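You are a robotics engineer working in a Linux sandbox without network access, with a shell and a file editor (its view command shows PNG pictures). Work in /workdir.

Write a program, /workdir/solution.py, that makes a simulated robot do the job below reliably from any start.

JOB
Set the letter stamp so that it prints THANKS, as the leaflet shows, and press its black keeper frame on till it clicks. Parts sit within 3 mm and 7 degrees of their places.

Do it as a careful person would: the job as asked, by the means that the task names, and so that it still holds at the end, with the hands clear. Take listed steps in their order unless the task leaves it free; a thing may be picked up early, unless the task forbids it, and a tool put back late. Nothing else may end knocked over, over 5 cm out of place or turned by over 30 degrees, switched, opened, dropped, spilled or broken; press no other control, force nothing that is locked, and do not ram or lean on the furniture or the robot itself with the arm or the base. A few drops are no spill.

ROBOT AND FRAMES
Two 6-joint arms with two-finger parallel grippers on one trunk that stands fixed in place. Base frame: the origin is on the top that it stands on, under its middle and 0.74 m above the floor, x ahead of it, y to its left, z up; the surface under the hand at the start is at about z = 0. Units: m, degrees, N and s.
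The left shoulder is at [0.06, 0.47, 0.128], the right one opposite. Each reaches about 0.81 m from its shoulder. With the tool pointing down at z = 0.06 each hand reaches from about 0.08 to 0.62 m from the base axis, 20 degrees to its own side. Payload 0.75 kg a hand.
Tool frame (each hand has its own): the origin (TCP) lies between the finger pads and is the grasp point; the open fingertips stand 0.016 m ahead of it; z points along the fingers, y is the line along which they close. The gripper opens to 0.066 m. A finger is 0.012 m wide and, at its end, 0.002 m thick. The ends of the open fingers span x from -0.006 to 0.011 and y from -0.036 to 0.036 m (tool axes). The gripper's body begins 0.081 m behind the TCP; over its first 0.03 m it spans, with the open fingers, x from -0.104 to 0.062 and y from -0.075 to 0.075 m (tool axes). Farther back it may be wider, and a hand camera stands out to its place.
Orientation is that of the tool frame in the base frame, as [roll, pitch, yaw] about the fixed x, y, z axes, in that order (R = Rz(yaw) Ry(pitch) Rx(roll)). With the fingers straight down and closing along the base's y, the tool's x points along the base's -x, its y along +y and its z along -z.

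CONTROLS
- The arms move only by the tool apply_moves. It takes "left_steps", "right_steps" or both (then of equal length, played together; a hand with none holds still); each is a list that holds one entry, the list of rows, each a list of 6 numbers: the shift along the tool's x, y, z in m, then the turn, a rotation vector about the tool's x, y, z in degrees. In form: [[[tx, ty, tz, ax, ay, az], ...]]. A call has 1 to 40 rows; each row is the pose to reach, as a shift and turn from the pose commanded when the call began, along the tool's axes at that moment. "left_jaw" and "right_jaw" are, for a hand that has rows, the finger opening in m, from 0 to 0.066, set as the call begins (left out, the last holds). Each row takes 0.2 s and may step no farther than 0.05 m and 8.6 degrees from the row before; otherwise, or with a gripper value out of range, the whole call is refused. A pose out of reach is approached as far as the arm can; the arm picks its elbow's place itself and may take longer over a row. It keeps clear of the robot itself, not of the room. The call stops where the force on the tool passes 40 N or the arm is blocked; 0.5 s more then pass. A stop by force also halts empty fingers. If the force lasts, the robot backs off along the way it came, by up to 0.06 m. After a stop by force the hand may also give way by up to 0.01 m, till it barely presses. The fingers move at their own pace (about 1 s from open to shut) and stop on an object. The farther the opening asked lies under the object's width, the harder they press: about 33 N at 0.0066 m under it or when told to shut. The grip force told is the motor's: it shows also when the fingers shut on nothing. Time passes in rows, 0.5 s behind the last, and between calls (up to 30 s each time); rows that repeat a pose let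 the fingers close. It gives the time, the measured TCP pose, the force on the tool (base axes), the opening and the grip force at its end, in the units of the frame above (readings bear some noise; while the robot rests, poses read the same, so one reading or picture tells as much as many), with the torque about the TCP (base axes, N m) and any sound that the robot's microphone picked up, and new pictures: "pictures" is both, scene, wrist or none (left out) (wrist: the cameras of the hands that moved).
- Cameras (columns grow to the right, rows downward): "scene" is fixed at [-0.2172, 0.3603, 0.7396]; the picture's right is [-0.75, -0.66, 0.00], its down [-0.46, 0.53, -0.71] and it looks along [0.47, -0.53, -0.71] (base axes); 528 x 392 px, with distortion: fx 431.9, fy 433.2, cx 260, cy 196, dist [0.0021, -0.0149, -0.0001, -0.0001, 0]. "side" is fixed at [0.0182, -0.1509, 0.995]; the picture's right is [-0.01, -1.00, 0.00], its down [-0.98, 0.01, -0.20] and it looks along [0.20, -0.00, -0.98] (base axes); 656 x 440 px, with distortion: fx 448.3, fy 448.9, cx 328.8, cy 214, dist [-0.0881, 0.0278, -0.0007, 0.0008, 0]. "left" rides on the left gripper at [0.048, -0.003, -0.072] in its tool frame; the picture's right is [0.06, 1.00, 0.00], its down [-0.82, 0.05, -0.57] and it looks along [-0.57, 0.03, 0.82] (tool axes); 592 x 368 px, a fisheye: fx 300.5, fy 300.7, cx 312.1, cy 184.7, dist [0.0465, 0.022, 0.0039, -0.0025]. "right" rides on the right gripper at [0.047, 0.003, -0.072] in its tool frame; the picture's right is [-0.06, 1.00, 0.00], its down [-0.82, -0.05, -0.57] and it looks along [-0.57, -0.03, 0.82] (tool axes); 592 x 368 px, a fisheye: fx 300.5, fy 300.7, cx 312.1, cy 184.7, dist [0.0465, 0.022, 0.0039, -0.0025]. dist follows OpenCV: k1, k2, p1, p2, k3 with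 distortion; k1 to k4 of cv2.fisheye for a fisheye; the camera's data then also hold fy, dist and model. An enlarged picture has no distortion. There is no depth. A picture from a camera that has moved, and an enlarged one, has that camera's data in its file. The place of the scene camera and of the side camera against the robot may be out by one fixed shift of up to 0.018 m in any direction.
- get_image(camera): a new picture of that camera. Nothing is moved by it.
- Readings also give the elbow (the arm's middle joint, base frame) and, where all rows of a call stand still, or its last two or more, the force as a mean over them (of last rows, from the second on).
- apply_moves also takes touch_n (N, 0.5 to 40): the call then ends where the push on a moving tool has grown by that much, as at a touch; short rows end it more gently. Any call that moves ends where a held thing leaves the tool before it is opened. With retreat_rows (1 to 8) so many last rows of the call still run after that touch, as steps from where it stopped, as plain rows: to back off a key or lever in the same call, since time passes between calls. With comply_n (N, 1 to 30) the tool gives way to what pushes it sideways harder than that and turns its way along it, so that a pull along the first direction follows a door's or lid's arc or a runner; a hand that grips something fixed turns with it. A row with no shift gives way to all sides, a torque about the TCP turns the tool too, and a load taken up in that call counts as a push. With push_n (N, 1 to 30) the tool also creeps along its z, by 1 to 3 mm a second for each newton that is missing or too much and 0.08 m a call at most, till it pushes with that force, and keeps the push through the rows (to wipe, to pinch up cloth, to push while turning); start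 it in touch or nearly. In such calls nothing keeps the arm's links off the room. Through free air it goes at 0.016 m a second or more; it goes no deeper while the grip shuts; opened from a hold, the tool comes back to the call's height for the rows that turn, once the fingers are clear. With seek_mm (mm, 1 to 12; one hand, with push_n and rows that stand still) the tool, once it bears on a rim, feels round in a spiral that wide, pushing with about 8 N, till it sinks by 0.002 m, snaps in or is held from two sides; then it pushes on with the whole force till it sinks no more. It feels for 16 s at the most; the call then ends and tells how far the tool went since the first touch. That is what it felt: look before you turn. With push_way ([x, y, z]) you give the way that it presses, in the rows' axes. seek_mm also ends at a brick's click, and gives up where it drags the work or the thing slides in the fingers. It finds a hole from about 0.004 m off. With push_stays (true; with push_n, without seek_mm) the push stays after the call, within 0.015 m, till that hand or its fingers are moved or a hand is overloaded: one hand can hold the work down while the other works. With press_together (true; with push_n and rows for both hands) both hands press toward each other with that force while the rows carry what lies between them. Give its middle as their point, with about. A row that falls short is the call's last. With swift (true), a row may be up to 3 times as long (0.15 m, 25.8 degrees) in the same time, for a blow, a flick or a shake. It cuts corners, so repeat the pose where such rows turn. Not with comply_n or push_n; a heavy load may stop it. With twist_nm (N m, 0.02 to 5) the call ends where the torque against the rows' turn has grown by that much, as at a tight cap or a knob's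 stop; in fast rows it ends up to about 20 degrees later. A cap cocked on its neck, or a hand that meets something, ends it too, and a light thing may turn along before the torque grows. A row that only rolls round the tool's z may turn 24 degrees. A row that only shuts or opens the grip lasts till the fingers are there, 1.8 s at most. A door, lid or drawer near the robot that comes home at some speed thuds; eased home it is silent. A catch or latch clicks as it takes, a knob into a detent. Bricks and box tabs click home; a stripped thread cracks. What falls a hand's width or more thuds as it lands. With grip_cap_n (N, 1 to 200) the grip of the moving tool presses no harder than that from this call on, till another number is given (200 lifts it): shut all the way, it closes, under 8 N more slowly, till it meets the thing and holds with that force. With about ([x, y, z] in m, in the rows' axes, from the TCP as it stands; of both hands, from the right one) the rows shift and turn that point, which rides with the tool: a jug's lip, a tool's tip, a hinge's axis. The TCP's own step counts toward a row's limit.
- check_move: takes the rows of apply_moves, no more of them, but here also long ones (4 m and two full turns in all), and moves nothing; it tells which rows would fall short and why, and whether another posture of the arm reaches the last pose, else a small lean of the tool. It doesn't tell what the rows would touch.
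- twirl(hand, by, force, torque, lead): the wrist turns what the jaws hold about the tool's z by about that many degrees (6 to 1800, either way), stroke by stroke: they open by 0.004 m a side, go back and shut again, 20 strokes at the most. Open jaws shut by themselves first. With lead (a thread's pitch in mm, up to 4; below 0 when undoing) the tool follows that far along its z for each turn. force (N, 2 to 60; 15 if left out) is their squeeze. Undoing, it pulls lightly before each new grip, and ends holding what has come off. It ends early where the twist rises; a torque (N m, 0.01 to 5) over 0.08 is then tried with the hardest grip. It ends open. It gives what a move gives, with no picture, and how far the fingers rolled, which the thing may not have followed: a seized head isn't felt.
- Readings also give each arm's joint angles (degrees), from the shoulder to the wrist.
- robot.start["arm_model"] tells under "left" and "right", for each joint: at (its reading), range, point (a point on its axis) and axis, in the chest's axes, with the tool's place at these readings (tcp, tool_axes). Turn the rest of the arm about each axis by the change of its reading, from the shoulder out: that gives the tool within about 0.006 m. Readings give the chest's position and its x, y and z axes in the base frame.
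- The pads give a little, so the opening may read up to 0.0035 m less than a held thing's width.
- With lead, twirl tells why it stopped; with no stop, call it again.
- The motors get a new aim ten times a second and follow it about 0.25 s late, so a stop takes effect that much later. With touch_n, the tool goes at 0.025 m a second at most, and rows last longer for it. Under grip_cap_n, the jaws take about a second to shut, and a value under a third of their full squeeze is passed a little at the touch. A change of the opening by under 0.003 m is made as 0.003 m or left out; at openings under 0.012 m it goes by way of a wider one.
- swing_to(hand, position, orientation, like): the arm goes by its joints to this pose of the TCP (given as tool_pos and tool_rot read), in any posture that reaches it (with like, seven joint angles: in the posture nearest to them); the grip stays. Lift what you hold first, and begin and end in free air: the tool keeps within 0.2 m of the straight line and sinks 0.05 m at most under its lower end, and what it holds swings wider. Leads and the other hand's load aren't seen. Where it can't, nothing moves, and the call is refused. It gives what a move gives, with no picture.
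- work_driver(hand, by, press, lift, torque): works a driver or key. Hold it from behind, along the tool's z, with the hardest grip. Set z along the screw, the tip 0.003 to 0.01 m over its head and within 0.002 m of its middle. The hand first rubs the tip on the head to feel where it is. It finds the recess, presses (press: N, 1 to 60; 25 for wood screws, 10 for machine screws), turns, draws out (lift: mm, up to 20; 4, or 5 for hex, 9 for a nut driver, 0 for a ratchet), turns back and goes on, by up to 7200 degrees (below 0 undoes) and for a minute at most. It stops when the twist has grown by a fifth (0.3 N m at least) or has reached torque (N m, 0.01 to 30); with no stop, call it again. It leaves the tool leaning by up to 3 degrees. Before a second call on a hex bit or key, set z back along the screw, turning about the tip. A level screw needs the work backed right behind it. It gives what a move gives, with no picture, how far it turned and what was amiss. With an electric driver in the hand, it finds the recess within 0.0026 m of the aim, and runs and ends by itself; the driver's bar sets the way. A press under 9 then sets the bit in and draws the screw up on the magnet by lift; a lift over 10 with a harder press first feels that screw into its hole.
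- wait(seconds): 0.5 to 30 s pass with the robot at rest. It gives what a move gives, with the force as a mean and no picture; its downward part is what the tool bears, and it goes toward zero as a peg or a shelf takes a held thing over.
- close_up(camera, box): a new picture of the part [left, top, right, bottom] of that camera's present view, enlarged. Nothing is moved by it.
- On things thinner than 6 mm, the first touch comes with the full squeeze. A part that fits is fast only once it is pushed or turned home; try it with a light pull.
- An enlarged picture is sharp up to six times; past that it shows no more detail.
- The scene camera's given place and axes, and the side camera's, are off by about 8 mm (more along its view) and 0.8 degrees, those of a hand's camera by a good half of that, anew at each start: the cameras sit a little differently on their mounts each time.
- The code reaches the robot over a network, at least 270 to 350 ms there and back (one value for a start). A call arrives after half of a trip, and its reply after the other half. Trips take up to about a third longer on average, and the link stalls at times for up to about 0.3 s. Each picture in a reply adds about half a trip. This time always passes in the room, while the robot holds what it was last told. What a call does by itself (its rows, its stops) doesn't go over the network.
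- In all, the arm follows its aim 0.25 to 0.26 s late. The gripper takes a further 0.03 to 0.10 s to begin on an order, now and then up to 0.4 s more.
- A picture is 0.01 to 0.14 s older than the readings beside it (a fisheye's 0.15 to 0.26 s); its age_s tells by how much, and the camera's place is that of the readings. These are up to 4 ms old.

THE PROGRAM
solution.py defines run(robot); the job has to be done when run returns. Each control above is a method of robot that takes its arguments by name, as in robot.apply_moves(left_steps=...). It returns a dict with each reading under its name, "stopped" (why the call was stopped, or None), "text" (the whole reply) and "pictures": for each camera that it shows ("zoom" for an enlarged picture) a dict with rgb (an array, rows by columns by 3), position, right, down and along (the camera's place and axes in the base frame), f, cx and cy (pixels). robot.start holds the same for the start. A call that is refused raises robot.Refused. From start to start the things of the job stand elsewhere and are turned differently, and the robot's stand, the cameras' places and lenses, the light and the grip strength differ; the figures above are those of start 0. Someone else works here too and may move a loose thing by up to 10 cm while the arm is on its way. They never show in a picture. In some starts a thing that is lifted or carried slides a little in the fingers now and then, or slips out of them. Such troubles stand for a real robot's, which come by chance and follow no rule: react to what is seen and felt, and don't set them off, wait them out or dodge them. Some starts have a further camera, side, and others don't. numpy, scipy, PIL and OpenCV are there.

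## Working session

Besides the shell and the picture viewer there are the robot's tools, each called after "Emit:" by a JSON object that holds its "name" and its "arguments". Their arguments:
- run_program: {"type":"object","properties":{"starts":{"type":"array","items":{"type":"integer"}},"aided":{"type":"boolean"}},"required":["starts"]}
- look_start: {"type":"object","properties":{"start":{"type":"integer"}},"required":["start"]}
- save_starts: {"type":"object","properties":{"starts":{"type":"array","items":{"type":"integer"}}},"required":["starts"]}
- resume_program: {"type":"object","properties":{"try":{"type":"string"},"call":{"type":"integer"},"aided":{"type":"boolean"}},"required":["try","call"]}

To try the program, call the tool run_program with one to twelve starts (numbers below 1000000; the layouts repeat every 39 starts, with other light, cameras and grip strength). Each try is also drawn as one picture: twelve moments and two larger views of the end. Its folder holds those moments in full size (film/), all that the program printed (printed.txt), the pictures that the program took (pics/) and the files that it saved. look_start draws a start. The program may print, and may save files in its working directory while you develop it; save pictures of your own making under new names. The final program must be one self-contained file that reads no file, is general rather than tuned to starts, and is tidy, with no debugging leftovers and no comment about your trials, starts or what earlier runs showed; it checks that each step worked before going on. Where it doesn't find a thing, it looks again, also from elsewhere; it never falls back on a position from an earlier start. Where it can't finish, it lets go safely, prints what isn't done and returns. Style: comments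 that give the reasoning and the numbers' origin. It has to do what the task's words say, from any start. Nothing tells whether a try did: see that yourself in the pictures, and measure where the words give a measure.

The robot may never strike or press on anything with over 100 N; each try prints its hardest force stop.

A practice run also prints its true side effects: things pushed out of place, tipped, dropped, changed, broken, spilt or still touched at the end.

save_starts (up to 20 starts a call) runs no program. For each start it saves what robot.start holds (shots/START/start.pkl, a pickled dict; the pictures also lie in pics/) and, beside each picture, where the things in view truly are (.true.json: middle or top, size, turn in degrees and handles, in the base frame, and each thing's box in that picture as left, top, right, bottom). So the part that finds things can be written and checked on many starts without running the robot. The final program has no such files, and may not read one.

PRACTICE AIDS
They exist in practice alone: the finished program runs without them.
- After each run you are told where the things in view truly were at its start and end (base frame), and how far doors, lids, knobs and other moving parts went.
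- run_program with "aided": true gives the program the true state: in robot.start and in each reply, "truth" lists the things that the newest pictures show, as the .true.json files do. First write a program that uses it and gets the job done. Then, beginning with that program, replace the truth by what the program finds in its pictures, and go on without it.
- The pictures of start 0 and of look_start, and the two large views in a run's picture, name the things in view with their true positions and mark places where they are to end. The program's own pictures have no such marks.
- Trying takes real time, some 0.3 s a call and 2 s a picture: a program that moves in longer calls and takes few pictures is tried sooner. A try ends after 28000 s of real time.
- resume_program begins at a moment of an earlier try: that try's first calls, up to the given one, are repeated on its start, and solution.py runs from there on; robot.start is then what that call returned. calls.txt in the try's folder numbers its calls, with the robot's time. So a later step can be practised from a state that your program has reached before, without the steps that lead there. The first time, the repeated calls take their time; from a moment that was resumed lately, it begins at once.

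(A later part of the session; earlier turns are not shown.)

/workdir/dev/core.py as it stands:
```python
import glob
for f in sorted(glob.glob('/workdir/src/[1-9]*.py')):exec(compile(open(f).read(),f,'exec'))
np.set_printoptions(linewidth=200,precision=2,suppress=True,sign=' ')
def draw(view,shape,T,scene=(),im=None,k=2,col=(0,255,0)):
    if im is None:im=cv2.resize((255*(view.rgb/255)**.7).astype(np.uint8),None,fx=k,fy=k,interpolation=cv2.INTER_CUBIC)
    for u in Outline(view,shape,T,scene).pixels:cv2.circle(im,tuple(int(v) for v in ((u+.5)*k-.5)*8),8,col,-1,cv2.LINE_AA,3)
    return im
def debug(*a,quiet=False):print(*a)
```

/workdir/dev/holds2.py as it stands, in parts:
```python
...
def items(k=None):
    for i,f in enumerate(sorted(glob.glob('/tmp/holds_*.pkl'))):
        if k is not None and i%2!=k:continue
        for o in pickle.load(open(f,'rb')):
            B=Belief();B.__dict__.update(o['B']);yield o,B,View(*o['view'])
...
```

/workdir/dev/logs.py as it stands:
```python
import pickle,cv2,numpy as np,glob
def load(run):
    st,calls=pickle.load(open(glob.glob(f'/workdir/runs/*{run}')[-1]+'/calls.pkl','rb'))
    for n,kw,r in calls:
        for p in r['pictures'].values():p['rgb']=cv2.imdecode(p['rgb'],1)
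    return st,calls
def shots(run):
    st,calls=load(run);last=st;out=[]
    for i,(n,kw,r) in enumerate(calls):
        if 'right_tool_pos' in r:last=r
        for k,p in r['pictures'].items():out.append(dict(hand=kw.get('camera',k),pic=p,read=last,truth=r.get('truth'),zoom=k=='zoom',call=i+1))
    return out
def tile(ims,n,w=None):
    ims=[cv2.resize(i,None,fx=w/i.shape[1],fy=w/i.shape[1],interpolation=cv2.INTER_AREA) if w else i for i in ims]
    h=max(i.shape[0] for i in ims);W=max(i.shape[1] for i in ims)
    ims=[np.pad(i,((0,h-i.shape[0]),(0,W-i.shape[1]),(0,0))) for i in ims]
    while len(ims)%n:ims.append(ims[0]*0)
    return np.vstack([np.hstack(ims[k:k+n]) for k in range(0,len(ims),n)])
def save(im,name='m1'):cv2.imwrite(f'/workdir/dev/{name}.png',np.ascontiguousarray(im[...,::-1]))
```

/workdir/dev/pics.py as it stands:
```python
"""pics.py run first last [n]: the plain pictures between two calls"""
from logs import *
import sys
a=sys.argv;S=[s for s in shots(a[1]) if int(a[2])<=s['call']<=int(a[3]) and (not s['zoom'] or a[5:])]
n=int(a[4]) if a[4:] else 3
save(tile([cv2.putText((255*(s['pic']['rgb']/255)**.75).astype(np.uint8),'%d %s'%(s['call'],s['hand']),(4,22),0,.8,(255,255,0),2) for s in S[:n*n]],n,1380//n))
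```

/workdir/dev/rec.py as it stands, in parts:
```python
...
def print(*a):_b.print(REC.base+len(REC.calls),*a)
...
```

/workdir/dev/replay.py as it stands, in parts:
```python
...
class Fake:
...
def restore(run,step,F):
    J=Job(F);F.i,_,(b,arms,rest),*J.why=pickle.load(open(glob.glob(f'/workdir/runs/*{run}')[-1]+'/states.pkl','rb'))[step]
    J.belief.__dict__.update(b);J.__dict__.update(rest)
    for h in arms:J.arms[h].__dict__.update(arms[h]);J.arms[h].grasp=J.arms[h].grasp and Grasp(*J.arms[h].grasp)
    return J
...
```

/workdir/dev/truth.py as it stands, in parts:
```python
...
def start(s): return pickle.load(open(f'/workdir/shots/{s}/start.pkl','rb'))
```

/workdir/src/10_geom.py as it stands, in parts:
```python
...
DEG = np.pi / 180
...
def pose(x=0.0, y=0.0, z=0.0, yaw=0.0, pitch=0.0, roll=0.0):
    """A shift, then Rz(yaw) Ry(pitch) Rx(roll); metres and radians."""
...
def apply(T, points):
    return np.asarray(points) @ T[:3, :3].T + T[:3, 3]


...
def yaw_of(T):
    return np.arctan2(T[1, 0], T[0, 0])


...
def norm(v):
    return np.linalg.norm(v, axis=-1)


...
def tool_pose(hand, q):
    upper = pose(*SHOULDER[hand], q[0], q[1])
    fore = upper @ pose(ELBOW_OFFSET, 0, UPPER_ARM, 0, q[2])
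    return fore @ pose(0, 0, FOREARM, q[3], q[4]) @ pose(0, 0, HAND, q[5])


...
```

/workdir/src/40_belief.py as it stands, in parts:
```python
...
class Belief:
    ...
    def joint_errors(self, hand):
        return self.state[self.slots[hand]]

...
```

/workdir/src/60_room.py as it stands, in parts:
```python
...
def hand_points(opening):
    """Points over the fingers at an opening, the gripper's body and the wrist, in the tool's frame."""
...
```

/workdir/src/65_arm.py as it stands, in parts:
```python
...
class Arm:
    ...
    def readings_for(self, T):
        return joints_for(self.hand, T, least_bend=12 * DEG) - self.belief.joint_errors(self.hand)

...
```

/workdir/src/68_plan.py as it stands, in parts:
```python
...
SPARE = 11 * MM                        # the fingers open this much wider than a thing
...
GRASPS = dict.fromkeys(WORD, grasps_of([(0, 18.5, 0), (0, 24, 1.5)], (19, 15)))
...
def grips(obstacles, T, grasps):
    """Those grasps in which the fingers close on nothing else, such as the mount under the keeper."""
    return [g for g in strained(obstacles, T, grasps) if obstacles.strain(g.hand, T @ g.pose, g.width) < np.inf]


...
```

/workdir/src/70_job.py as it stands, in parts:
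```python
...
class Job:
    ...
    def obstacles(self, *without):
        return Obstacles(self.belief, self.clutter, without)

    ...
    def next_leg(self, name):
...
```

Emit:
{"name": "run_program", "arguments": {"starts": [306,307,308,309,310,311]}}

```text
start 306: the program ran to its end; ended at 723 s after 230 calls; force stops 0; side effects: none; picture: runs/047_start306/film.png
truly, at the start (base frame, m): maple stamp mount middle [0.241, -0.005, 0.016], turned 65.0 degrees; red letter block middle [0.15, -0.238, 0.015], turned -73.0 degrees; orange letter block middle [0.319, -0.253, 0.015], turned -120.0 degrees; yellow letter block middle [0.129, 0.207, 0.015], turned 177.0 degrees; green letter block middle [0.152, -0.073, 0.015], turned 164.0 degrees; blue letter block middle [0.26, -0.232, 0.015], turned 86.0 degrees; purple letter block middle [0.42, -0.068, 0.015], turned -160.0 degrees; black keeper frame middle [0.36, -0.06, 0.015], turned -90.0 degrees; pink letter block middle [0.303, 0.14, 0.015], turned -90.0 degrees; teal letter block middle [0.303, -0.2, 0.015], turned -90.0 degrees; leaflet middle [0.585, -0.123, 0.133], turned -92.0 degrees; white ball finial middle [0.245, 0.322, 0.011], turned -90.0 degrees; treats chalkboard middle [0.375, 0.37, 0.072], turned -90.0 degrees; white ball finial middle [0.245, 0.38, 0.011], turned -90.0 degrees
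truly, at the end (base frame, m): maple stamp mount middle [0.269, -0.016, 0.016], turned 68.0 degrees; red letter block middle [0.29, 0.034, 0.031], turned 68.0 degrees; orange letter block middle [0.282, 0.014, 0.031], turned -112.0 degrees; yellow letter block middle [0.274, -0.006, 0.031], turned 68.0 degrees; green letter block middle [0.263, -0.026, 0.031], turned -112.0 degrees; blue letter block middle [0.258, -0.047, 0.031], turned 68.0 degrees; purple letter block middle [0.25, -0.067, 0.031], turned 68.0 degrees; black keeper frame middle [0.236, -0.004, 0.021], turned -116.0 degrees; treats chalkboard middle [0.375, 0.37, 0.072], turned -90.0 degrees; white ball finial middle [0.245, 0.38, 0.011], turned -90.0 degrees; white ball finial middle [0.245, 0.322, 0.011], turned -90.0 degrees; terrazzo sign foot middle [0.28, 0.54, 0.016], turned -90.0 degrees; teal letter block middle [0.303, -0.2, 0.015], turned -90.0 degrees; pink letter block middle [0.303, 0.14, 0.015], turned -90.0 degrees; grooved post middle [0.317, 0.725, 0.08], turned 0.0 degrees; grooved post middle [0.253, 0.725, 0.08], turned 0.0 degrees
31 T: T is not where it was
33 moved T [ 0.211 -0.174] 0.90
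69 slide [-0.  -0.  -3.  -0.2 -0.3  0. ]
167 DROP [-0.  4. 54.]
169 keeper: the held thing left the tool
182 grey 0.06 [ 0.2121 -0.0726  0.0442] [ 74.5   2.5 -87.5]
228 Stopped, as keeper can't be found. Not done: keeper, click.

start 307: the program ran to its end; ended at 507 s after 211 calls; force stops 0; side effects: none; picture: runs/047_start307/film.png
truly, at the start (base frame, m): maple stamp mount middle [0.103, -0.108, 0.016], turned -99.0 degrees; red letter block middle [0.226, -0.129, 0.015], turned 131.0 degrees; orange letter block middle [0.233, -0.063, 0.015], turned 158.0 degrees; yellow letter block middle [0.287, 0.025, 0.015], turned 137.0 degrees; green letter block middle [0.269, -0.359, 0.015], turned 88.0 degrees; blue letter block middle [0.107, -0.322, 0.015], turned -159.0 degrees; purple letter block middle [0.308, 0.084, 0.015], turned -156.0 degrees; black keeper frame middle [0.31, -0.11, 0.015], turned -90.0 degrees; treats chalkboard middle [0.325, 0.32, 0.072], turned -90.0 degrees; leaflet middle [0.544, 0.58, 0.133], turned -90.0 degrees; terrazzo sign foot middle [0.23, 0.49, 0.016], turned -90.0 degrees; grooved post middle [0.267, 0.675, 0.08], turned 0.0 degrees; grooved post middle [0.203, 0.675, 0.08], turned 0.0 degrees; white ball finial middle [0.195, 0.33, 0.011], turned -90.0 degrees; white ball finial middle [0.195, 0.272, 0.011], turned -90.0 degrees; teal letter block middle [0.253, -0.25, 0.015], turned -90.0 degrees
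truly, at the end (base frame, m): maple stamp mount middle [0.11, -0.107, 0.016], turned -100.0 degrees; red letter block middle [0.1, -0.162, 0.031], turned -100.0 degrees; orange letter block middle [0.104, -0.14, 0.031], turned -100.0 degrees; yellow letter block middle [0.108, -0.118, 0.031], turned -100.0 degrees; green letter block middle [0.112, -0.097, 0.031], turned 80.0 degrees; blue letter block middle [0.116, -0.075, 0.031], turned -100.0 degrees; purple letter block middle [0.12, -0.053, 0.031], turned -100.0 degrees; black keeper frame middle [0.08, -0.104, 0.018], turned 80.0 degrees; treats chalkboard middle [0.325, 0.32, 0.072], turned -90.0 degrees; terrazzo sign foot middle [0.23, 0.49, 0.016], turned -90.0 degrees; white ball finial middle [0.195, 0.33, 0.011], turned -90.0 degrees; teal letter block middle [0.253, -0.25, 0.015], turned -90.0 degrees; white ball finial middle [0.195, 0.272, 0.011], turned -90.0 degrees; grooved post middle [0.267, 0.675, 0.08], turned 0.0 degrees; grooved post middle [0.203, 0.675, 0.08], turned 0.0 degrees; leaflet middle [0.544, 0.58, 0.133], turned -90.0 degrees
114 K right 3.1 
168 DROP [ 0. -2. 63.]
170 keeper: the held thing left the tool
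185 grey 0.50 [ 0.0873 -0.1067  0.0158] [ 79.4   0.2 -59.5]
185 rest [ 0.0867 -0.111   0.0118] [80.3  0.1 -0.1]
209 Stopped, as there is no way to bring keeper to its place. Not done: keeper, click.

start 308: the program ran to its end; ended at 331 s after 110 calls; force stops 0; side effects: none; picture: runs/047_start308/film.png
truly, at the start (base frame, m): maple stamp mount middle [0.159, 0.169, 0.016], turned 86.0 degrees; red letter block middle [0.11, -0.112, 0.015], turned -16.0 degrees; orange letter block middle [0.182, -0.157, 0.015], turned -135.0 degrees; yellow letter block middle [0.244, 0.095, 0.015], turned 125.0 degrees; green letter block middle [0.118, -0.056, 0.015], turned 82.0 degrees; blue letter block middle [0.238, -0.377, 0.015], turned 148.0 degrees; purple letter block middle [0.374, -0.134, 0.015], turned -56.0 degrees; black keeper frame middle [0.31, -0.06, 0.015], turned -90.0 degrees; pink letter block middle [0.253, 0.14, 0.015], turned -90.0 degrees; teal letter block middle [0.253, -0.2, 0.015], turned -90.0 degrees; leaflet middle [0.547, -0.024, 0.133], turned -87.0 degrees; treats chalkboard middle [0.325, 0.37, 0.072], turned -90.0 degrees; white ball finial middle [0.195, 0.322, 0.011], turned -90.0 degrees; white ball finial middle [0.195, 0.38, 0.011], turned -90.0 degrees
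truly, at the end (base frame, m): maple stamp mount middle [0.159, 0.169, 0.016], turned 86.0 degrees; red letter block middle [0.051, -0.056, 0.015], turned -15.0 degrees; orange letter block middle [0.182, -0.157, 0.015], turned -135.0 degrees; yellow letter block middle [0.244, 0.095, 0.015], turned 125.0 degrees; green letter block middle [0.118, -0.056, 0.015], turned 82.0 degrees; blue letter block middle [0.238, -0.377, 0.015], turned 148.0 degrees; purple letter block middle [0.374, -0.134, 0.015], turned -56.0 degrees; black keeper frame middle [0.31, -0.06, 0.015], turned -90.0 degrees; treats chalkboard middle [0.325, 0.37, 0.072], turned -90.0 degrees; white ball finial middle [0.195, 0.38, 0.011], turned -90.0 degrees; white ball finial middle [0.195, 0.322, 0.011], turned -90.0 degrees; terrazzo sign foot middle [0.23, 0.54, 0.016], turned -90.0 degrees; pink letter block middle [0.253, 0.14, 0.015], turned -90.0 degrees; teal letter block middle [0.253, -0.2, 0.015], turned -90.0 degrees; leaflet middle [0.544, 0.63, 0.133], turned -90.0 degrees; grooved post middle [0.267, 0.725, 0.08], turned 0.0 degrees
28 T right 3.0 [ 0.15 -0.05  0.  ]
34 T: the fingers closed to 0 mm on T
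34 T right 3.0 [ 0.15 -0.05  0.  ]
36 T: T is not where it was
40 moved T [ 0.043 -0.055] 0.84
40 T right 5.1 [ 0.15 -0.05  0.  ]
43 # apply_moves {'right hand out of reach, approached as far as the arm can': "row 2 (row 2: the arm would meet the robot's body; short by 0.005 m and 0.0 degrees)"}
44 # apply_moves {'right hand out of reach, approached as far as the arm can': "row 3 (row 3: the arm would meet the robot's body; short by 0.004 m and 0.0 degrees)"}
47 T: the fingers came down on something over T
47 T right 5.1 [ 0.15 -0.05  0.  ]
53 T: the fingers came down on something over T
53 T right 5.1 [ 0.15 -0.05  0.  ]
59 T: the fingers came down on something over T
59 T right 5.1 [ 0.15 -0.05  0.  ]
65 T: the fingers came down on something over T
65 T right 5.0 [ 0.15 -0.05  0.  ]
71 T: the fingers came down on something over T
71 T right 5.0 [ 0.15 -0.05  0.  ]
77 T: the fingers came down on something over T
77 T right 5.0 [ 0.15 -0.05  0.  ]
83 T: the fingers came down on something over T
83 T right 5.0 [ 0.15 -0.05  0.  ]
89 T: the fingers came down on something over T
89 T right 5.0 [ 0.15 -0.05  0.  ]
95 T: the fingers came down on something over T
95 T right 5.0 [ 0.15 -0.05  0.  ]
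101 T: the fingers came down on something over T
101 T right 5.0 [ 0.15 -0.05  0.  ]
107 T: the fingers came down on something over T
107 Stopped, as T went wrong too often. Not done: T, H, A, N, K, S, keeper, click.

start 309: the program ran to its end; ended at 642 s after 241 calls; force stops 0; side effects: none; picture: runs/047_start309/film.png
truly, at the start (base frame, m): maple stamp mount middle [0.157, -0.313, 0.016], turned -7.0 degrees; red letter block middle [0.148, 0.069, 0.015], turned -169.0 degrees; orange letter block middle [0.471, -0.143, 0.015], turned -93.0 degrees; yellow letter block middle [0.211, 0.248, 0.015], turned -170.0 degrees; green letter block middle [0.233, -0.194, 0.015], turned 100.0 degrees; blue letter block middle [0.284, 0.009, 0.015], turned -74.0 degrees; purple letter block middle [0.216, 0.156, 0.015], turned -155.0 degrees; black keeper frame middle [0.36, -0.06, 0.015], turned -90.0 degrees; pink letter block middle [0.303, 0.14, 0.015], turned -90.0 degrees; teal letter block middle [0.303, -0.2, 0.015], turned -90.0 degrees; leaflet middle [0.605, 0.014, 0.133], turned -89.0 degrees; white ball finial middle [0.245, 0.322, 0.011], turned -90.0 degrees; treats chalkboard middle [0.375, 0.37, 0.072], turned -90.0 degrees; white ball finial middle [0.245, 0.38, 0.011], turned -90.0 degrees
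truly, at the end (base frame, m): maple stamp mount middle [0.158, -0.314, 0.016], turned -7.0 degrees; red letter block middle [0.213, -0.321, 0.031], turned -7.0 degrees; orange letter block middle [0.191, -0.318, 0.031], turned -6.0 degrees; yellow letter block middle [0.17, -0.316, 0.031], turned -7.0 degrees; green letter block middle [0.147, -0.313, 0.031], turned -7.0 degrees; blue letter block middle [0.126, -0.31, 0.031], turned -7.0 degrees; purple letter block middle [0.104, -0.308, 0.031], turned -7.0 degrees; black keeper frame middle [0.158, -0.314, 0.028], turned -7.0 degrees; treats chalkboard middle [0.375, 0.37, 0.072], turned -90.0 degrees; white ball finial middle [0.245, 0.38, 0.011], turned -90.0 degrees; white ball finial middle [0.245, 0.322, 0.011], turned -90.0 degrees; terrazzo sign foot middle [0.28, 0.54, 0.016], turned -90.0 degrees; teal letter block middle [0.303, -0.2, 0.015], turned -90.0 degrees; pink letter block middle [0.303, 0.14, 0.015], turned -90.0 degrees; grooved post middle [0.317, 0.725, 0.08], turned 0.0 degrees; grooved post middle [0.253, 0.725, 0.08], turned 0.0 degrees
78 A left 5.4 [ 0.15 -0.05  0.  ]
85 A: the fingers closed to 0 mm on A
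85 A left 5.4 [ 0.15 -0.05  0.  ]
87 A: A is not where it was
89 moved A [0.276 0.24 ] 0.90
89 A left 5.4 [ 0.15 -0.05  0.  ]
103 A right 2.4 
125 after True [-0.3  0.3  2.   0.1  0.5  0.1]
125 N right 3.0 
146 K right 4.1 
167 S left 8.1 [ 0.15 -0.05  0.  ]
182 S right 5.1 
214 DROP [-0. -1. 55.]
216 keeper: the held thing left the tool
225 grey 0.74 [ 0.1568 -0.3188  0.0338] [-8.8 -2.1  5.9]
225 rest [ 0.1584 -0.3153  0.0266] [-6.9 -0.3 -4.5]
236 # apply_moves {'heard': 'snap'}
237 pressed right 0.008 29 [2.9, 1.7, 24.5]
239 The stamp is set and its keeper has clicked.

start 310: the program ran to its end; ended at 865 s after 318 calls; force stops 0; side effects: type e was pushed out of place; picture: runs/047_start310/film.png
truly, at the start (base frame, m): maple stamp mount middle [0.192, 0.032, 0.016], turned -162.0 degrees; red letter block middle [0.333, 0.261, 0.015], turned 68.0 degrees; orange letter block middle [0.351, -0.182, 0.015], turned 107.0 degrees; yellow letter block middle [0.278, -0.094, 0.015], turned 130.0 degrees; green letter block middle [0.391, -0.244, 0.015], turned -115.0 degrees; blue letter block middle [0.249, -0.31, 0.015], turned -77.0 degrees; purple letter block middle [0.238, -0.221, 0.015], turned 78.0 degrees; black keeper frame middle [0.36, -0.06, 0.015], turned -90.0 degrees; pink letter block middle [0.303, 0.14, 0.015], turned -90.0 degrees; teal letter block middle [0.303, -0.2, 0.015], turned -90.0 degrees; leaflet middle [0.604, -0.144, 0.133], turned -89.0 degrees; white ball finial middle [0.245, 0.322, 0.011], turned -90.0 degrees; treats chalkboard middle [0.375, 0.37, 0.072], turned -90.0 degrees; white ball finial middle [0.245, 0.38, 0.011], turned -90.0 degrees
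truly, at the end (base frame, m): 
28 T left 2.9 
37 slide [-0.  -0.3 -2.7 -0.3  0.2  0.1]
82 slide [-0.2  0.1 -3.2 -0.2 -0.9 -0.1]
164 DROP [-3.  1. 61.]
166 keeper: the held thing left the tool
182 grey 0.58 [0.1834 0.0577 0.0202] [ 18.   -0.5 -67.7]
182 rest [0.1829 0.0601 0.0193] [ 17.6  -0.1 -63.9]
182 keeper left 14.5 [ 0.15 -0.1   0.  ]
192 hold 0.66 13 > 1.00
192 slide [ 0.2  4.8 -1.5 22.4 -0.2 -0. ]
192 keeper: keeper has slid in the fingers
193 keeper left 5.0 [0.15 0.1  0.  ]
197 hold 0.73 10 > 0.93
197 slide [-0.  -0.1 -2.4 -1.   0.1  0. ]
212 keeper: mount is not where it was
220 keeper: mount is not where it was
228 keeper: mount is not where it was
236 keeper: mount is not where it was
244 keeper: mount is not where it was
252 keeper: mount is not where it was
260 keeper: mount is not where it was
268 hold 0.00 inf > 1.00
268 slide [-0.   0.  -3.7 -0.1  0.2  0. ]
268 keeper: mount is not where it was
273 # apply_moves {'stopped in row 22 (left hand)': 'the held thing left the tool; the commanded pose is now the measured one'}
274 keeper: stopped in row 22 (left hand): the held thing left the tool; the commanded pose is now the measured one
289 grey 0.34 [ 0.2768  0.0988 -0.0039] [14.4  0.1 -1.8]
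289 rest [ 0.2713  0.1098 -0.0004] [14.1  0.6  0.3]
289 keeper left 4.3 
291 keeper: keeper is not where it was
303 grey 0.65 [ 0.2767  0.0979 -0.0013] [13.2  0.7  3.2]
303 rest [2.775e-01 9.720e-02 2.000e-04] [14.6 -0.4  0.1]
303 keeper left 2.5 
313 keeper: mount is not where it was
313 Stopped, as keeper went wrong too often. Not done: keeper, click.

start 311: the program ran to its end; ended at 597 s after 245 calls; force stops 0; side effects: none; picture: runs/047_start311/film.png
truly, at the start (base frame, m): maple stamp mount middle [0.175, -0.247, 0.016], turned 9.0 degrees; red letter block middle [0.152, -0.107, 0.015], turned -102.0 degrees; orange letter block middle [0.288, -0.173, 0.015], turned -89.0 degrees; yellow letter block middle [0.415, 0.032, 0.015], turned 10.0 degrees; green letter block middle [0.401, -0.294, 0.015], turned -122.0 degrees; blue letter block middle [0.462, -0.123, 0.015], turned -139.0 degrees; purple letter block middle [0.209, -0.069, 0.015], turned -23.0 degrees; black keeper frame middle [0.36, -0.11, 0.015], turned -90.0 degrees; treats chalkboard middle [0.375, 0.32, 0.072], turned -90.0 degrees; terrazzo sign foot middle [0.28, 0.49, 0.016], turned -90.0 degrees; grooved post middle [0.317, 0.675, 0.08], turned 0.0 degrees; leaflet middle [0.594, 0.58, 0.133], turned -90.0 degrees; grooved post middle [0.253, 0.675, 0.08], turned 0.0 degrees; white ball finial middle [0.245, 0.33, 0.011], turned -90.0 degrees; white ball finial middle [0.245, 0.272, 0.011], turned -90.0 degrees; teal letter block middle [0.303, -0.25, 0.015], turned -90.0 degrees
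truly, at the end (base frame, m): maple stamp mount middle [0.176, -0.25, 0.016], turned 9.0 degrees; red letter block middle [0.121, -0.259, 0.031], turned -171.0 degrees; orange letter block middle [0.143, -0.255, 0.031], turned -171.0 degrees; yellow letter block middle [0.165, -0.252, 0.031], turned -171.0 degrees; green letter block middle [0.187, -0.249, 0.031], turned 9.0 degrees; blue letter block middle [0.208, -0.245, 0.031], turned -171.0 degrees; purple letter block middle [0.23, -0.242, 0.031], turned 9.0 degrees; black keeper frame middle [0.176, -0.25, 0.028], turned 9.0 degrees; treats chalkboard middle [0.375, 0.32, 0.072], turned -90.0 degrees; white ball finial middle [0.245, 0.33, 0.011], turned -90.0 degrees; terrazzo sign foot middle [0.28, 0.49, 0.016], turned -90.0 degrees; white ball finial middle [0.245, 0.272, 0.011], turned -90.0 degrees; teal letter block middle [0.303, -0.25, 0.015], turned -90.0 degrees; grooved post middle [0.317, 0.675, 0.08], turned 0.0 degrees; grooved post middle [0.253, 0.675, 0.08], turned 0.0 degrees; pink letter block middle [0.303, 0.09, 0.015], turned -90.0 degrees
34 T: the fingers closed to 0 mm on T
36 T: T is not where it was
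38 moved T [ 0.147 -0.2  ] 0.88
78 A right 3.9 
89 slide [-2.3 -0.3 -1.8 -0.4  3.4 -0.4]
93 hold 0.63 4 > 0.81
93 slide [ 1.4  0.  -2.7  0.2 -1.3 -0. ]
105 after True [-0.1 -0.2  2.7 -0.1 -0.9 -0.1]
186 DROP [ 3.  0. 63.]
188 keeper: the held thing left the tool
199 grey 0.93 [ 0.1782 -0.2481  0.048 ] [ 9.5  1.6 -5.1]
199 rest [ 0.1773 -0.2478  0.048 ] [10.1  2.6 -9.4]
209 slide [-4.9 -0.   0.2  3.3 -0.2 -0. ]
209 keeper: keeper has slid in the fingers
215 DROP [ 1. -0. 55.]
217 keeper: the held thing left the tool
228 grey 0.82 [ 0.1797 -0.2505  0.0313] [ 9.3 -1.6 -6.7]
228 rest [ 0.1799 -0.2476  0.0251] [ 9.5 -0.1 -0.3]
240 # apply_moves {'heard': 'snap'}
241 pressed right -0.004 25 [-1.1, -3.4, 21.8]
243 The stamp is set and its keeper has clicked.
```

```bash
cd /workdir/dev; python3 pics.py 047_start308 36 50 2; python3 - <<'EOF'
from replay import *
core.debug=lambda *a,**k:0
F=Fake('047_start308');J=restore('047_start308','r47',F);B=J.belief;A=J.arms['right']
print(B.pose('T')[:3,3],np.degrees(yaw_of(B.pose('T'))))
leg=J.next_leg('T');G=B.pose('T')@leg.grasp.pose
print(G.round(3),leg.grasp.cost,leg.grasp.width,'errors',B.joint_errors('right')/DEG)
P=apply(G,hand_points(leg.grasp.width+SPARE));r=norm(P[:,:2]);print([ (P[i].round(3),r[i].round(3)) for i in np.argsort(r)[:4]])
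R=tool_pose('right',A.readings_for(G));print(R.round(3));P=apply(R,hand_points(leg.grasp.width+SPARE));r=norm(P[:,:2]);print([ (P[i].round(3),r[i].round(3)) for i in np.argsort(r)[:4]])
for i in range(41,47):
    m,k,r=F.calls[i];print(i+1,m,len(k.get('right_steps',[[]])[0]),r.get('right_tool_pos'),r.get('right_tool_rot'),r.get('right_ft_force'),[v for kk,v in r.items() if 'reach' in kk])
for g in grips(J.obstacles('T'),B.pose('T'),GRASPS['T'])[:12]:
    G=B.pose('T')@g.pose;P=apply(G,hand_points(g.width+SPARE));print(g.hand,'%.1f'%g.cost,g.width,G[:3,2].round(2),G[:3,0].round(2),norm(P[:,:2]).min().round(3))
EOF
```

```text
[ 0.04 -0.05  0.  ] -15.364112557105921
[[ 0.25  0.96  0.09  0.04]
 [ 0.91 -0.27  0.33 -0.06]
 [ 0.34 -0.   -0.94  0.03]
 [ 0.    0.    0.    1.  ]] 2.0383440742143306 0.015 errors [-1.47  0.06  0.37  4.53  2.53 -2.96]
[(array([ 0.03, -0.02,  0.11]), np.float64(0.036)), (array([ 0.02, -0.03,  0.12]), np.float64(0.036)), (array([ 0.  , -0.04,  0.12]), np.float64(0.037)), (array([ 0.03, -0.03,  0.12]), np.float64(0.041))]
[[ 0.2   0.97  0.1   0.04]
 [ 0.89 -0.23  0.39 -0.05]
 [ 0.4   0.01 -0.92  0.03]
 [ 0.    0.    0.    1.  ]]
[(array([ 0.02, -0.01,  0.12]), np.float64(0.024)), (array([ 0.01, -0.03,  0.13]), np.float64(0.027)), (array([ 0.02, -0.02,  0.13]), np.float64(0.029)), (array([-0.01, -0.03,  0.12]), np.float64(0.032))]
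42 apply_moves 4 [0.0367, -0.0548, 0.0929] [178.6, -23.6, 77.0] [-0.6, 10.4, 0.4] []
43 apply_moves 1 [0.0367, -0.0549, 0.0929] [178.6, -23.6, 77.0] [-1.4, 10.9, -0.7] []
44 apply_moves 12 [0.036, -0.0564, 0.0634] [178.8, -23.4, 76.9] [0.7, 0.3, 3.7] ["row 2 (row 2: the arm would meet the robot's body; short by 0.005 m and 0.0 degrees)"]
45 apply_moves 12 [0.0323, -0.0516, 0.0905] [179.5, -24.0, 77.0] [0.1, -9.0, 0.9] ["row 3 (row 3: the arm would meet the robot's body; short by 0.004 m and 0.0 degrees)"]
46 apply_moves 14 [0.0348, -0.0487, 0.0932] [179.5, -24.5, 76.5] [-0.4, 1.0, 3.9] []
47 apply_moves 14 [0.0353, -0.0488, 0.0931] [179.7, -24.5, 76.6] [-0.1, 1.3, 3.6] []
right 1.4 0.015 [ 0.09  0.33 -0.94] [ 0.25  0.91  0.34] 0.036
right 1.7 0.019 [-0.48  0.13 -0.87] [-0.83  0.23  0.5 ] 0.046
right 2.6 0.015 [ 0.13  0.48 -0.87] [ 0.23  0.83  0.5 ] 0.043
left 2.6 0.019 [-0.48  0.13 -0.87] [-0.83  0.23  0.5 ] 0.046
right 2.8 0.015 [ 0.13  0.48 -0.87] [-0.23 -0.83 -0.5 ] 0.037
right 2.9 0.015 [ 0.09  0.33 -0.94] [ 0.25  0.91  0.34] 0.036
right 3.2 0.019 [-0.48  0.13 -0.87] [-0.83  0.23  0.5 ] 0.046
right 4.0 0.015 [ 0.13  0.48 -0.87] [ 0.23  0.83  0.5 ] 0.043
left 4.1 0.019 [-0.48  0.13 -0.87] [-0.83  0.23  0.5 ] 0.046
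right 4.2 0.015 [ 0.13  0.48 -0.87] [-0.23 -0.83 -0.5 ] 0.037
right 6.6 0.019 [-0.62  0.17 -0.77] [-0.74  0.2   0.64] 0.055
right 7.2 0.019 [-0.62  0.17 -0.77] [ 0.74 -0.2  -0.64] 0.038
```

View /workdir/dev/m1.png

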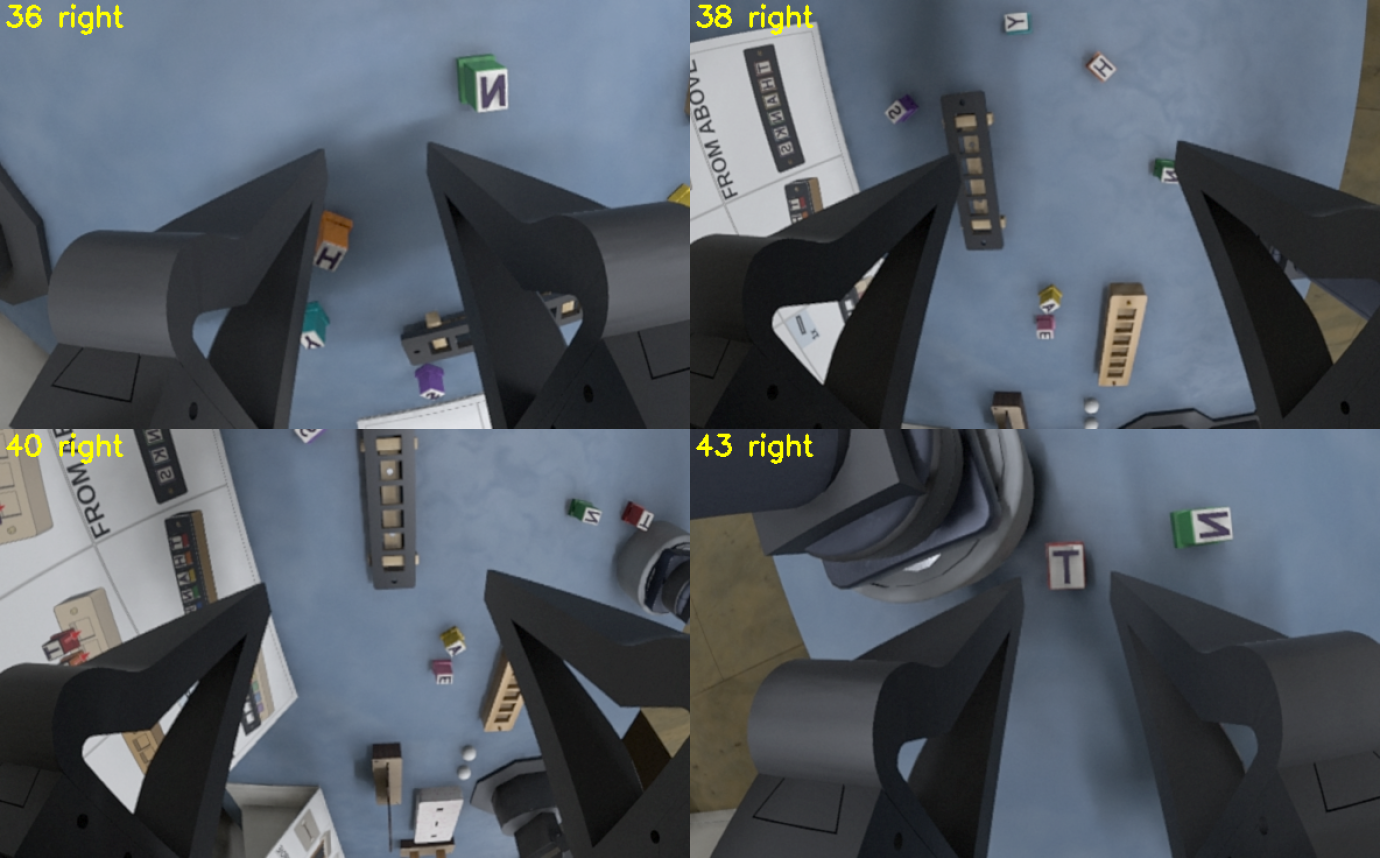

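```bash
cd /workdir; grep -h "out of reach" runs/0[1-4]*/log.txt 2>/dev/null | wc -l; grep -H "out of reach" runs/0[1-4]*/log.txt | cut -c1-230 | tail -20; python3 - <<'EOF'
import sys;sys.path.insert(0,'dev')
from logs import *
import collections,glob
st,C=load('047_start308');r=C[43][2];print({k:str(v)[:60] for k,v in r.items() if not k.startswith('left_')}.keys())
EOF
cat runs/0[2-4]*/log.txt | grep "^[0-9]* # " | sed 's/^[0-9]* # //; s/[0-9.-]\+/N/g' | cut -c1-200 | sort | uniq -c | sort -rn | head -20
```

```text
3
runs/032_start182/log.txt:0 # apply_moves {'left hand out of reach, approached as far as the arm can': 'row 23 (row 23: the arm would meet the other arm; short by 0.006 m and 4.0 degrees)'}
runs/047_start308/log.txt:43 # apply_moves {'right hand out of reach, approached as far as the arm can': "row 2 (row 2: the arm would meet the robot's body; short by 0.005 m and 0.0 degrees)"}
runs/047_start308/log.txt:44 # apply_moves {'right hand out of reach, approached as far as the arm can': "row 3 (row 3: the arm would meet the robot's body; short by 0.004 m and 0.0 degrees)"}
dict_keys(['stopped', 'text', 'clock', 'right_tool_pos', 'right_tool_rot', 'right_ft_force', 'right_torque', 'right_width', 'right_grip_force', 'right_joint angles', 'right_elbow', 'right hand out of reach, approached as far as the arm can', "right joints allow a turn about the tool's z of", 'chest position', 'chest axes', 'pictures'])
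     79 apply_moves {'heard': 'snap'}
     12 apply_moves {'stopped in row N (right hand)': 'the force on the tool passed its limit at N N (the readings are from after the stop); the commanded pose is now the measured one'}
      4 apply_moves {'stopped in row N (right hand)': 'the held thing left the tool; the commanded pose is now the measured one'}
      3 apply_moves {'the right wrist leant on something, up to N N': ''}
      2 apply_moves {'right hand out of reach, approached as far as the arm can': "row N (row N: the arm would meet the robot's body; short by N m and N degrees)"}
      1 swing_to {'the right wrist leant on something, up to N N': ''}
      1 apply_moves {'stopped in row N (left hand)': 'the held thing left the tool; the commanded pose is now the measured one'}
      1 apply_moves {'left hand out of reach, approached as far as the arm can': 'row N (row N: the arm would meet the other arm; short by N m and N degrees)'}
      1 apply_moves {'heard': 'thud', 'stopped in row N (right hand)': 'the held thing left the tool; the commanded pose is now the measured one'}
```

```bash
cd /workdir/dev; python3 - <<'EOF'
from replay import *
import os
F=Fake('032_start182');print(F.start['left_tool_pos'],F.start['right_tool_pos'],F.start['left_tool_rot'],F.start['right_tool_rot'],F.start['right_elbow'])
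for i in range(4):
    m,k,r=F.calls[i];print(i+1,m,len(k.get('left_steps',[[]])[0]),r.get('left_tool_pos'),r.get('left_tool_rot'),r.get('clock'))
P=[]
for d in sorted(glob.glob('/workdir/shots/*')):
    try:s=pickle.load(open(d+'/start.pkl','rb'))
    except Exception:continue
    P.append(np.r_[int(os.path.basename(d)),s['left_tool_pos'],s['right_tool_pos']])
P=np.array(P);print(len(P));P=P[np.argsort(norm(P[:,1:4]-P[:,4:]))];print(P[:8].round(2));print(P[:,1:].min(0),P[:,1:].max(0))
EOF
python3 pics.py 047_start310 186 228 3
```

```text
[0.2979, 0.1912, 0.2782] [0.2835, -0.0476, 0.2626] [179.1, -0.8, 179.7] [-178.8, -0.7, -179.5] [0.1539, -0.2921, 0.358]
1 apply_moves 25 [0.2935, 0.0775, 0.2612] [-179.8, 14.1, 94.9] 5.4
2 swing_to 0 [0.2994, 0.0742, 0.2583] [179.6, 15.1, 91.9] 6.6
3 apply_moves 3 [0.3, 0.0744, 0.2572] [179.6, 15.0, 91.8] 8.1
4 apply_moves 1 [0.2999, 0.0745, 0.2569] [179.6, 14.9, 91.7] 9.2
39
[[12.    0.35  0.06  0.24  0.37 -0.19  0.21]
 [24.    0.29  0.01  0.21  0.27 -0.23  0.31]
 [26.    0.28  0.21  0.31  0.28 -0.05  0.27]
 [ 1.    0.35  0.03  0.21  0.34 -0.24  0.22]
 [35.    0.32  0.15  0.22  0.33 -0.12  0.21]
 [25.    0.29 -0.01  0.21  0.31 -0.28  0.26]
 [32.    0.35  0.05  0.21  0.28 -0.21  0.31]
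 [28.    0.29  0.    0.21  0.31 -0.28  0.3 ]]
[ 0.28 -0.01  0.2   0.26 -0.49  0.21] [ 0.4   0.47  0.31  0.42 -0.05  0.34]
```

View /workdir/dev/m1.png

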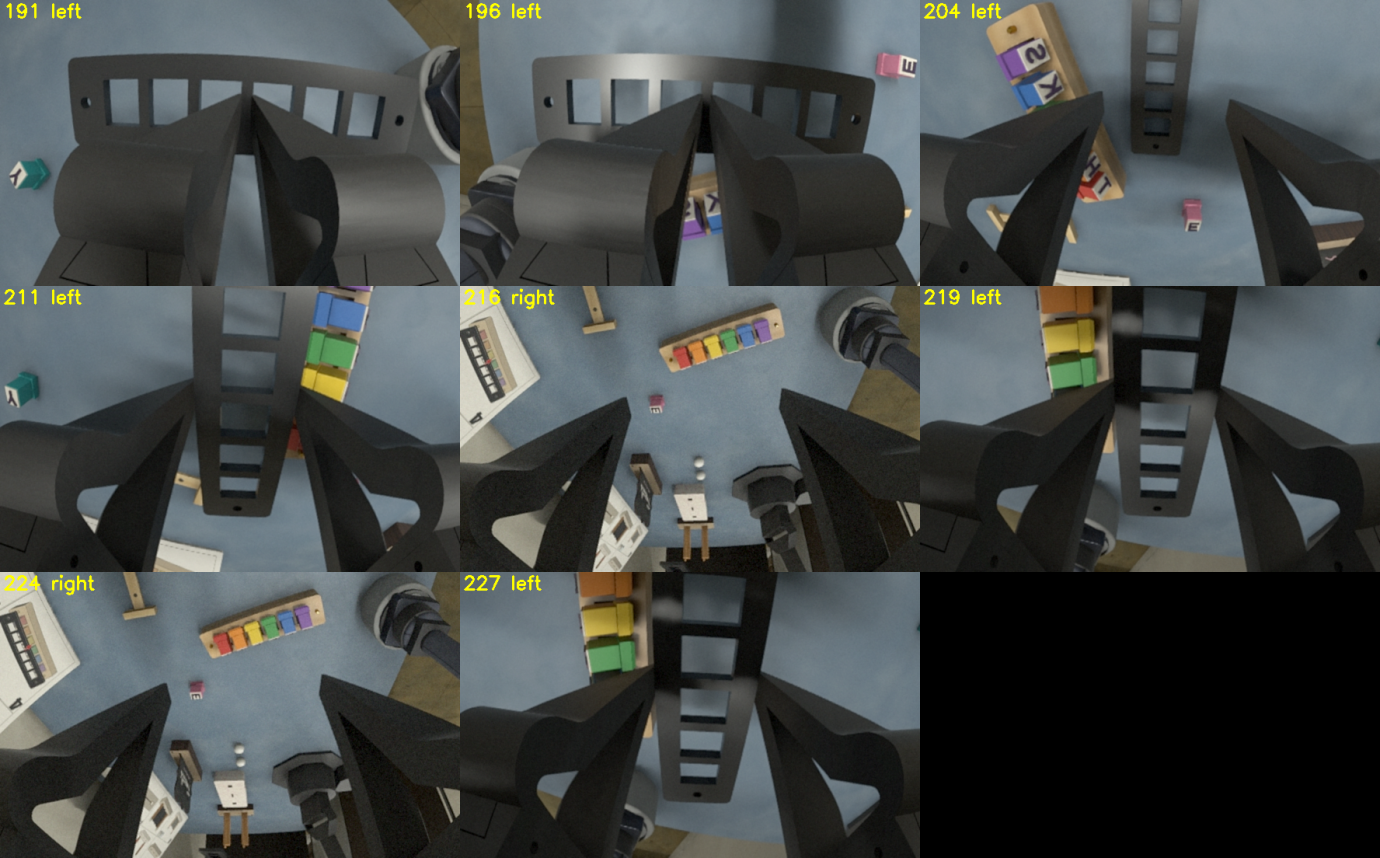

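```bash
cd /workdir/dev; python3 - <<'EOF'
from replay import *
core.debug=lambda *a,**k:0
F=Fake('047_start310')
for i in list(range(160,168))+list(range(183,212)):
    m,k,r=F.calls[i];h='left' if 'left_steps' in k or m!='apply_moves' else 'right'
    if m!='close_up':print(i+1,m[:5],h[0],len(k.get(h+'_steps',[[]])[0]),k.get(h+'_jaw'),r.get('clock'),r.get(h+'_tool_pos'),r.get(h+'_tool_rot'),r.get(h+'_width'),r.get(h+'_ft_force'),r.get('heard') or '')
EOF
ls ../runs/047_start310/film
```

```text
161 apply r 21 None 389.4 [0.2125, -0.0266, 0.0888] [-179.8, -1.5, -159.6] 0.0403 [5.1, 13.7, -1.2] 
162 apply r 1 None 390.4 [0.2125, -0.0265, 0.0889] [-179.8, -1.4, -159.6] 0.0403 [3.7, 10.4, -0.3] 
164 apply r 9 None 394.4 [0.1944, 0.0275, 0.0653] [179.3, -1.7, -160.0] 0.0396 [0.9, 2.4, 3.2] 
165 apply r 1 0.048 396.1 [0.1935, 0.0275, 0.0647] [179.3, -2.0, -160.1] 0.0475 [0.3, 2.9, 1.2] 
166 apply r 1 0.0 397.7 [0.1953, 0.0276, 0.0703] [178.9, -1.4, -160.1] 0.0 [-1.1, -3.5, 3.7] 
167 apply r 1 0.0 398.7 [0.1953, 0.0276, 0.0701] [179.0, -1.5, -160.1] 0.0 [-0.8, -2.1, 3.5] 
168 apply r 28 None 405.1 [0.3097, -0.3814, 0.2473] [178.8, 0.9, -88.0] 0.0 [4.1, 1.2, 3.2] 
184 apply l 1 None 443.6 [0.1802, 0.0726, 0.0901] [-176.1, 22.7, 114.3] 0.0163 [2.8, -8.8, -2.7] 
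185 apply l 12 None 447.0 [0.1832, 0.0725, 0.0315] [-176.0, 22.1, 115.1] 0.0163 [0.8, 0.4, 3.4] 
186 apply l 12 None 450.2 [0.1826, 0.0686, 0.0337] [-176.0, 22.5, 115.0] 0.0163 [0.2, -0.8, 3.5] 
187 apply l 1 0.0 451.6 [0.1823, 0.0692, 0.0329] [-176.1, 22.6, 114.9] 0.0036 [1.2, -2.1, 4.7] 
188 apply l 4 None 453.2 [0.1809, 0.0709, 0.0524] [-176.0, 22.2, 114.7] 0.0036 [-0.2, -0.9, -7.5] 
189 apply l 40 None 462.1 [0.1574, -0.0945, 0.0987] [175.3, -42.4, -128.7] 0.0036 [-3.7, 12.4, -0.1] 
190 apply l 2 None 463.3 [0.1574, -0.0954, 0.0986] [175.3, -42.6, -128.6] 0.0036 [-5.3, 11.4, -0.2] 
191 apply l 1 None 464.3 [0.1576, -0.0955, 0.0986] [175.3, -42.6, -128.6] 0.0036 [-4.6, 9.9, 0.8] 
193 apply l 1 0.0 466.4 [0.1578, -0.0957, 0.0987] [175.3, -42.6, -128.6] 0.0036 [-4.0, 9.4, -0.6] 
194 apply l 40 None 475.6 [0.1441, 0.0914, 0.092] [-177.1, -17.2, 97.1] 0.0036 [4.1, -11.0, -2.4] 
195 apply l 3 None 477.0 [0.1441, 0.0967, 0.0923] [-177.1, -18.0, 93.7] 0.0036 [2.4, -12.6, -1.6] 
196 apply l 1 None 478.0 [0.1441, 0.0968, 0.0924] [-177.1, -18.1, 93.7] 0.0036 [2.2, -11.5, -2.3] 
198 apply l 13 None 482.6 [0.1457, 0.0978, 0.023] [-177.5, -19.2, 94.6] 0.0036 [0.4, 3.4, 1.8] 
199 apply l 13 None 486.1 [0.1451, 0.094, 0.0265] [-177.8, -18.7, 94.6] 0.0036 [-0.1, -1.2, 3.0] 
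200 apply l 3 None 487.5 [0.1454, 0.0936, 0.0217] [-177.8, -18.7, 94.7] 0.0036 [0.6, -6.7, 7.6] 
201 apply l 1 0.016 488.7 [0.1452, 0.0937, 0.021] [-177.8, -18.6, 94.7] 0.0156 [0.0, -0.9, 3.4] 
202 apply l 5 None 490.5 [0.1445, 0.0955, 0.0499] [-177.5, -18.9, 94.1] 0.0156 [-0.5, -1.4, -5.9] 
203 apply l 28 0.053000000000000005 497.0 [0.1505, 0.1035, 0.0926] [-179.9, -3.0, -174.6] 0.0535 [2.6, -6.0, -1.8] 
204 apply l 1 None 498.0 [0.1505, 0.1036, 0.0927] [-179.9, -3.0, -174.6] 0.0535 [1.7, -5.6, -1.7] 
205 apply l 12 None 501.5 [0.1514, 0.1033, 0.0181] [179.9, -2.6, -174.3] 0.053 [0.9, -0.9, 7.9] 
206 apply l 12 None 504.7 [0.1498, 0.1023, 0.0179] [-180.0, -2.9, -174.0] 0.0533 [0.5, 2.2, 6.3] 
207 apply l 12 None 507.9 [0.15, 0.1018, 0.0181] [180.0, -2.7, -174.2] 0.0535 [0.2, -1.2, 3.6] 
208 apply l 1 0.0 509.6 [0.15, 0.1019, 0.018] [180.0, -2.7, -174.2] 0.0408 [1.0, -1.5, 3.0] 
209 apply l 4 None 511.2 [0.15, 0.1011, 0.0406] [-180.0, -2.8, -174.4] 0.0408 [0.9, -2.1, -5.7] 
210 apply l 12 None 514.4 [0.2125, -0.0156, 0.0934] [179.3, -3.2, -157.2] 0.0408 [-4.0, 13.5, -2.5] 
211 apply l 1 None 515.4 [0.2125, -0.0158, 0.0935] [179.3, -3.2, -157.2] 0.0408 [-4.0, 13.4, -2.2] 
00_0s.png
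01_26s.png
02_83s.png
03_107s.png
04_135s.png
05_198s.png
06_247s.png
07_362s.png
08_450s.png
09_558s.png
10_787s.png
11_865s.png
```

```bash
cd /workdir/dev; python3 pics.py 047_start310 174 184 2
```

```text
(no output)
```

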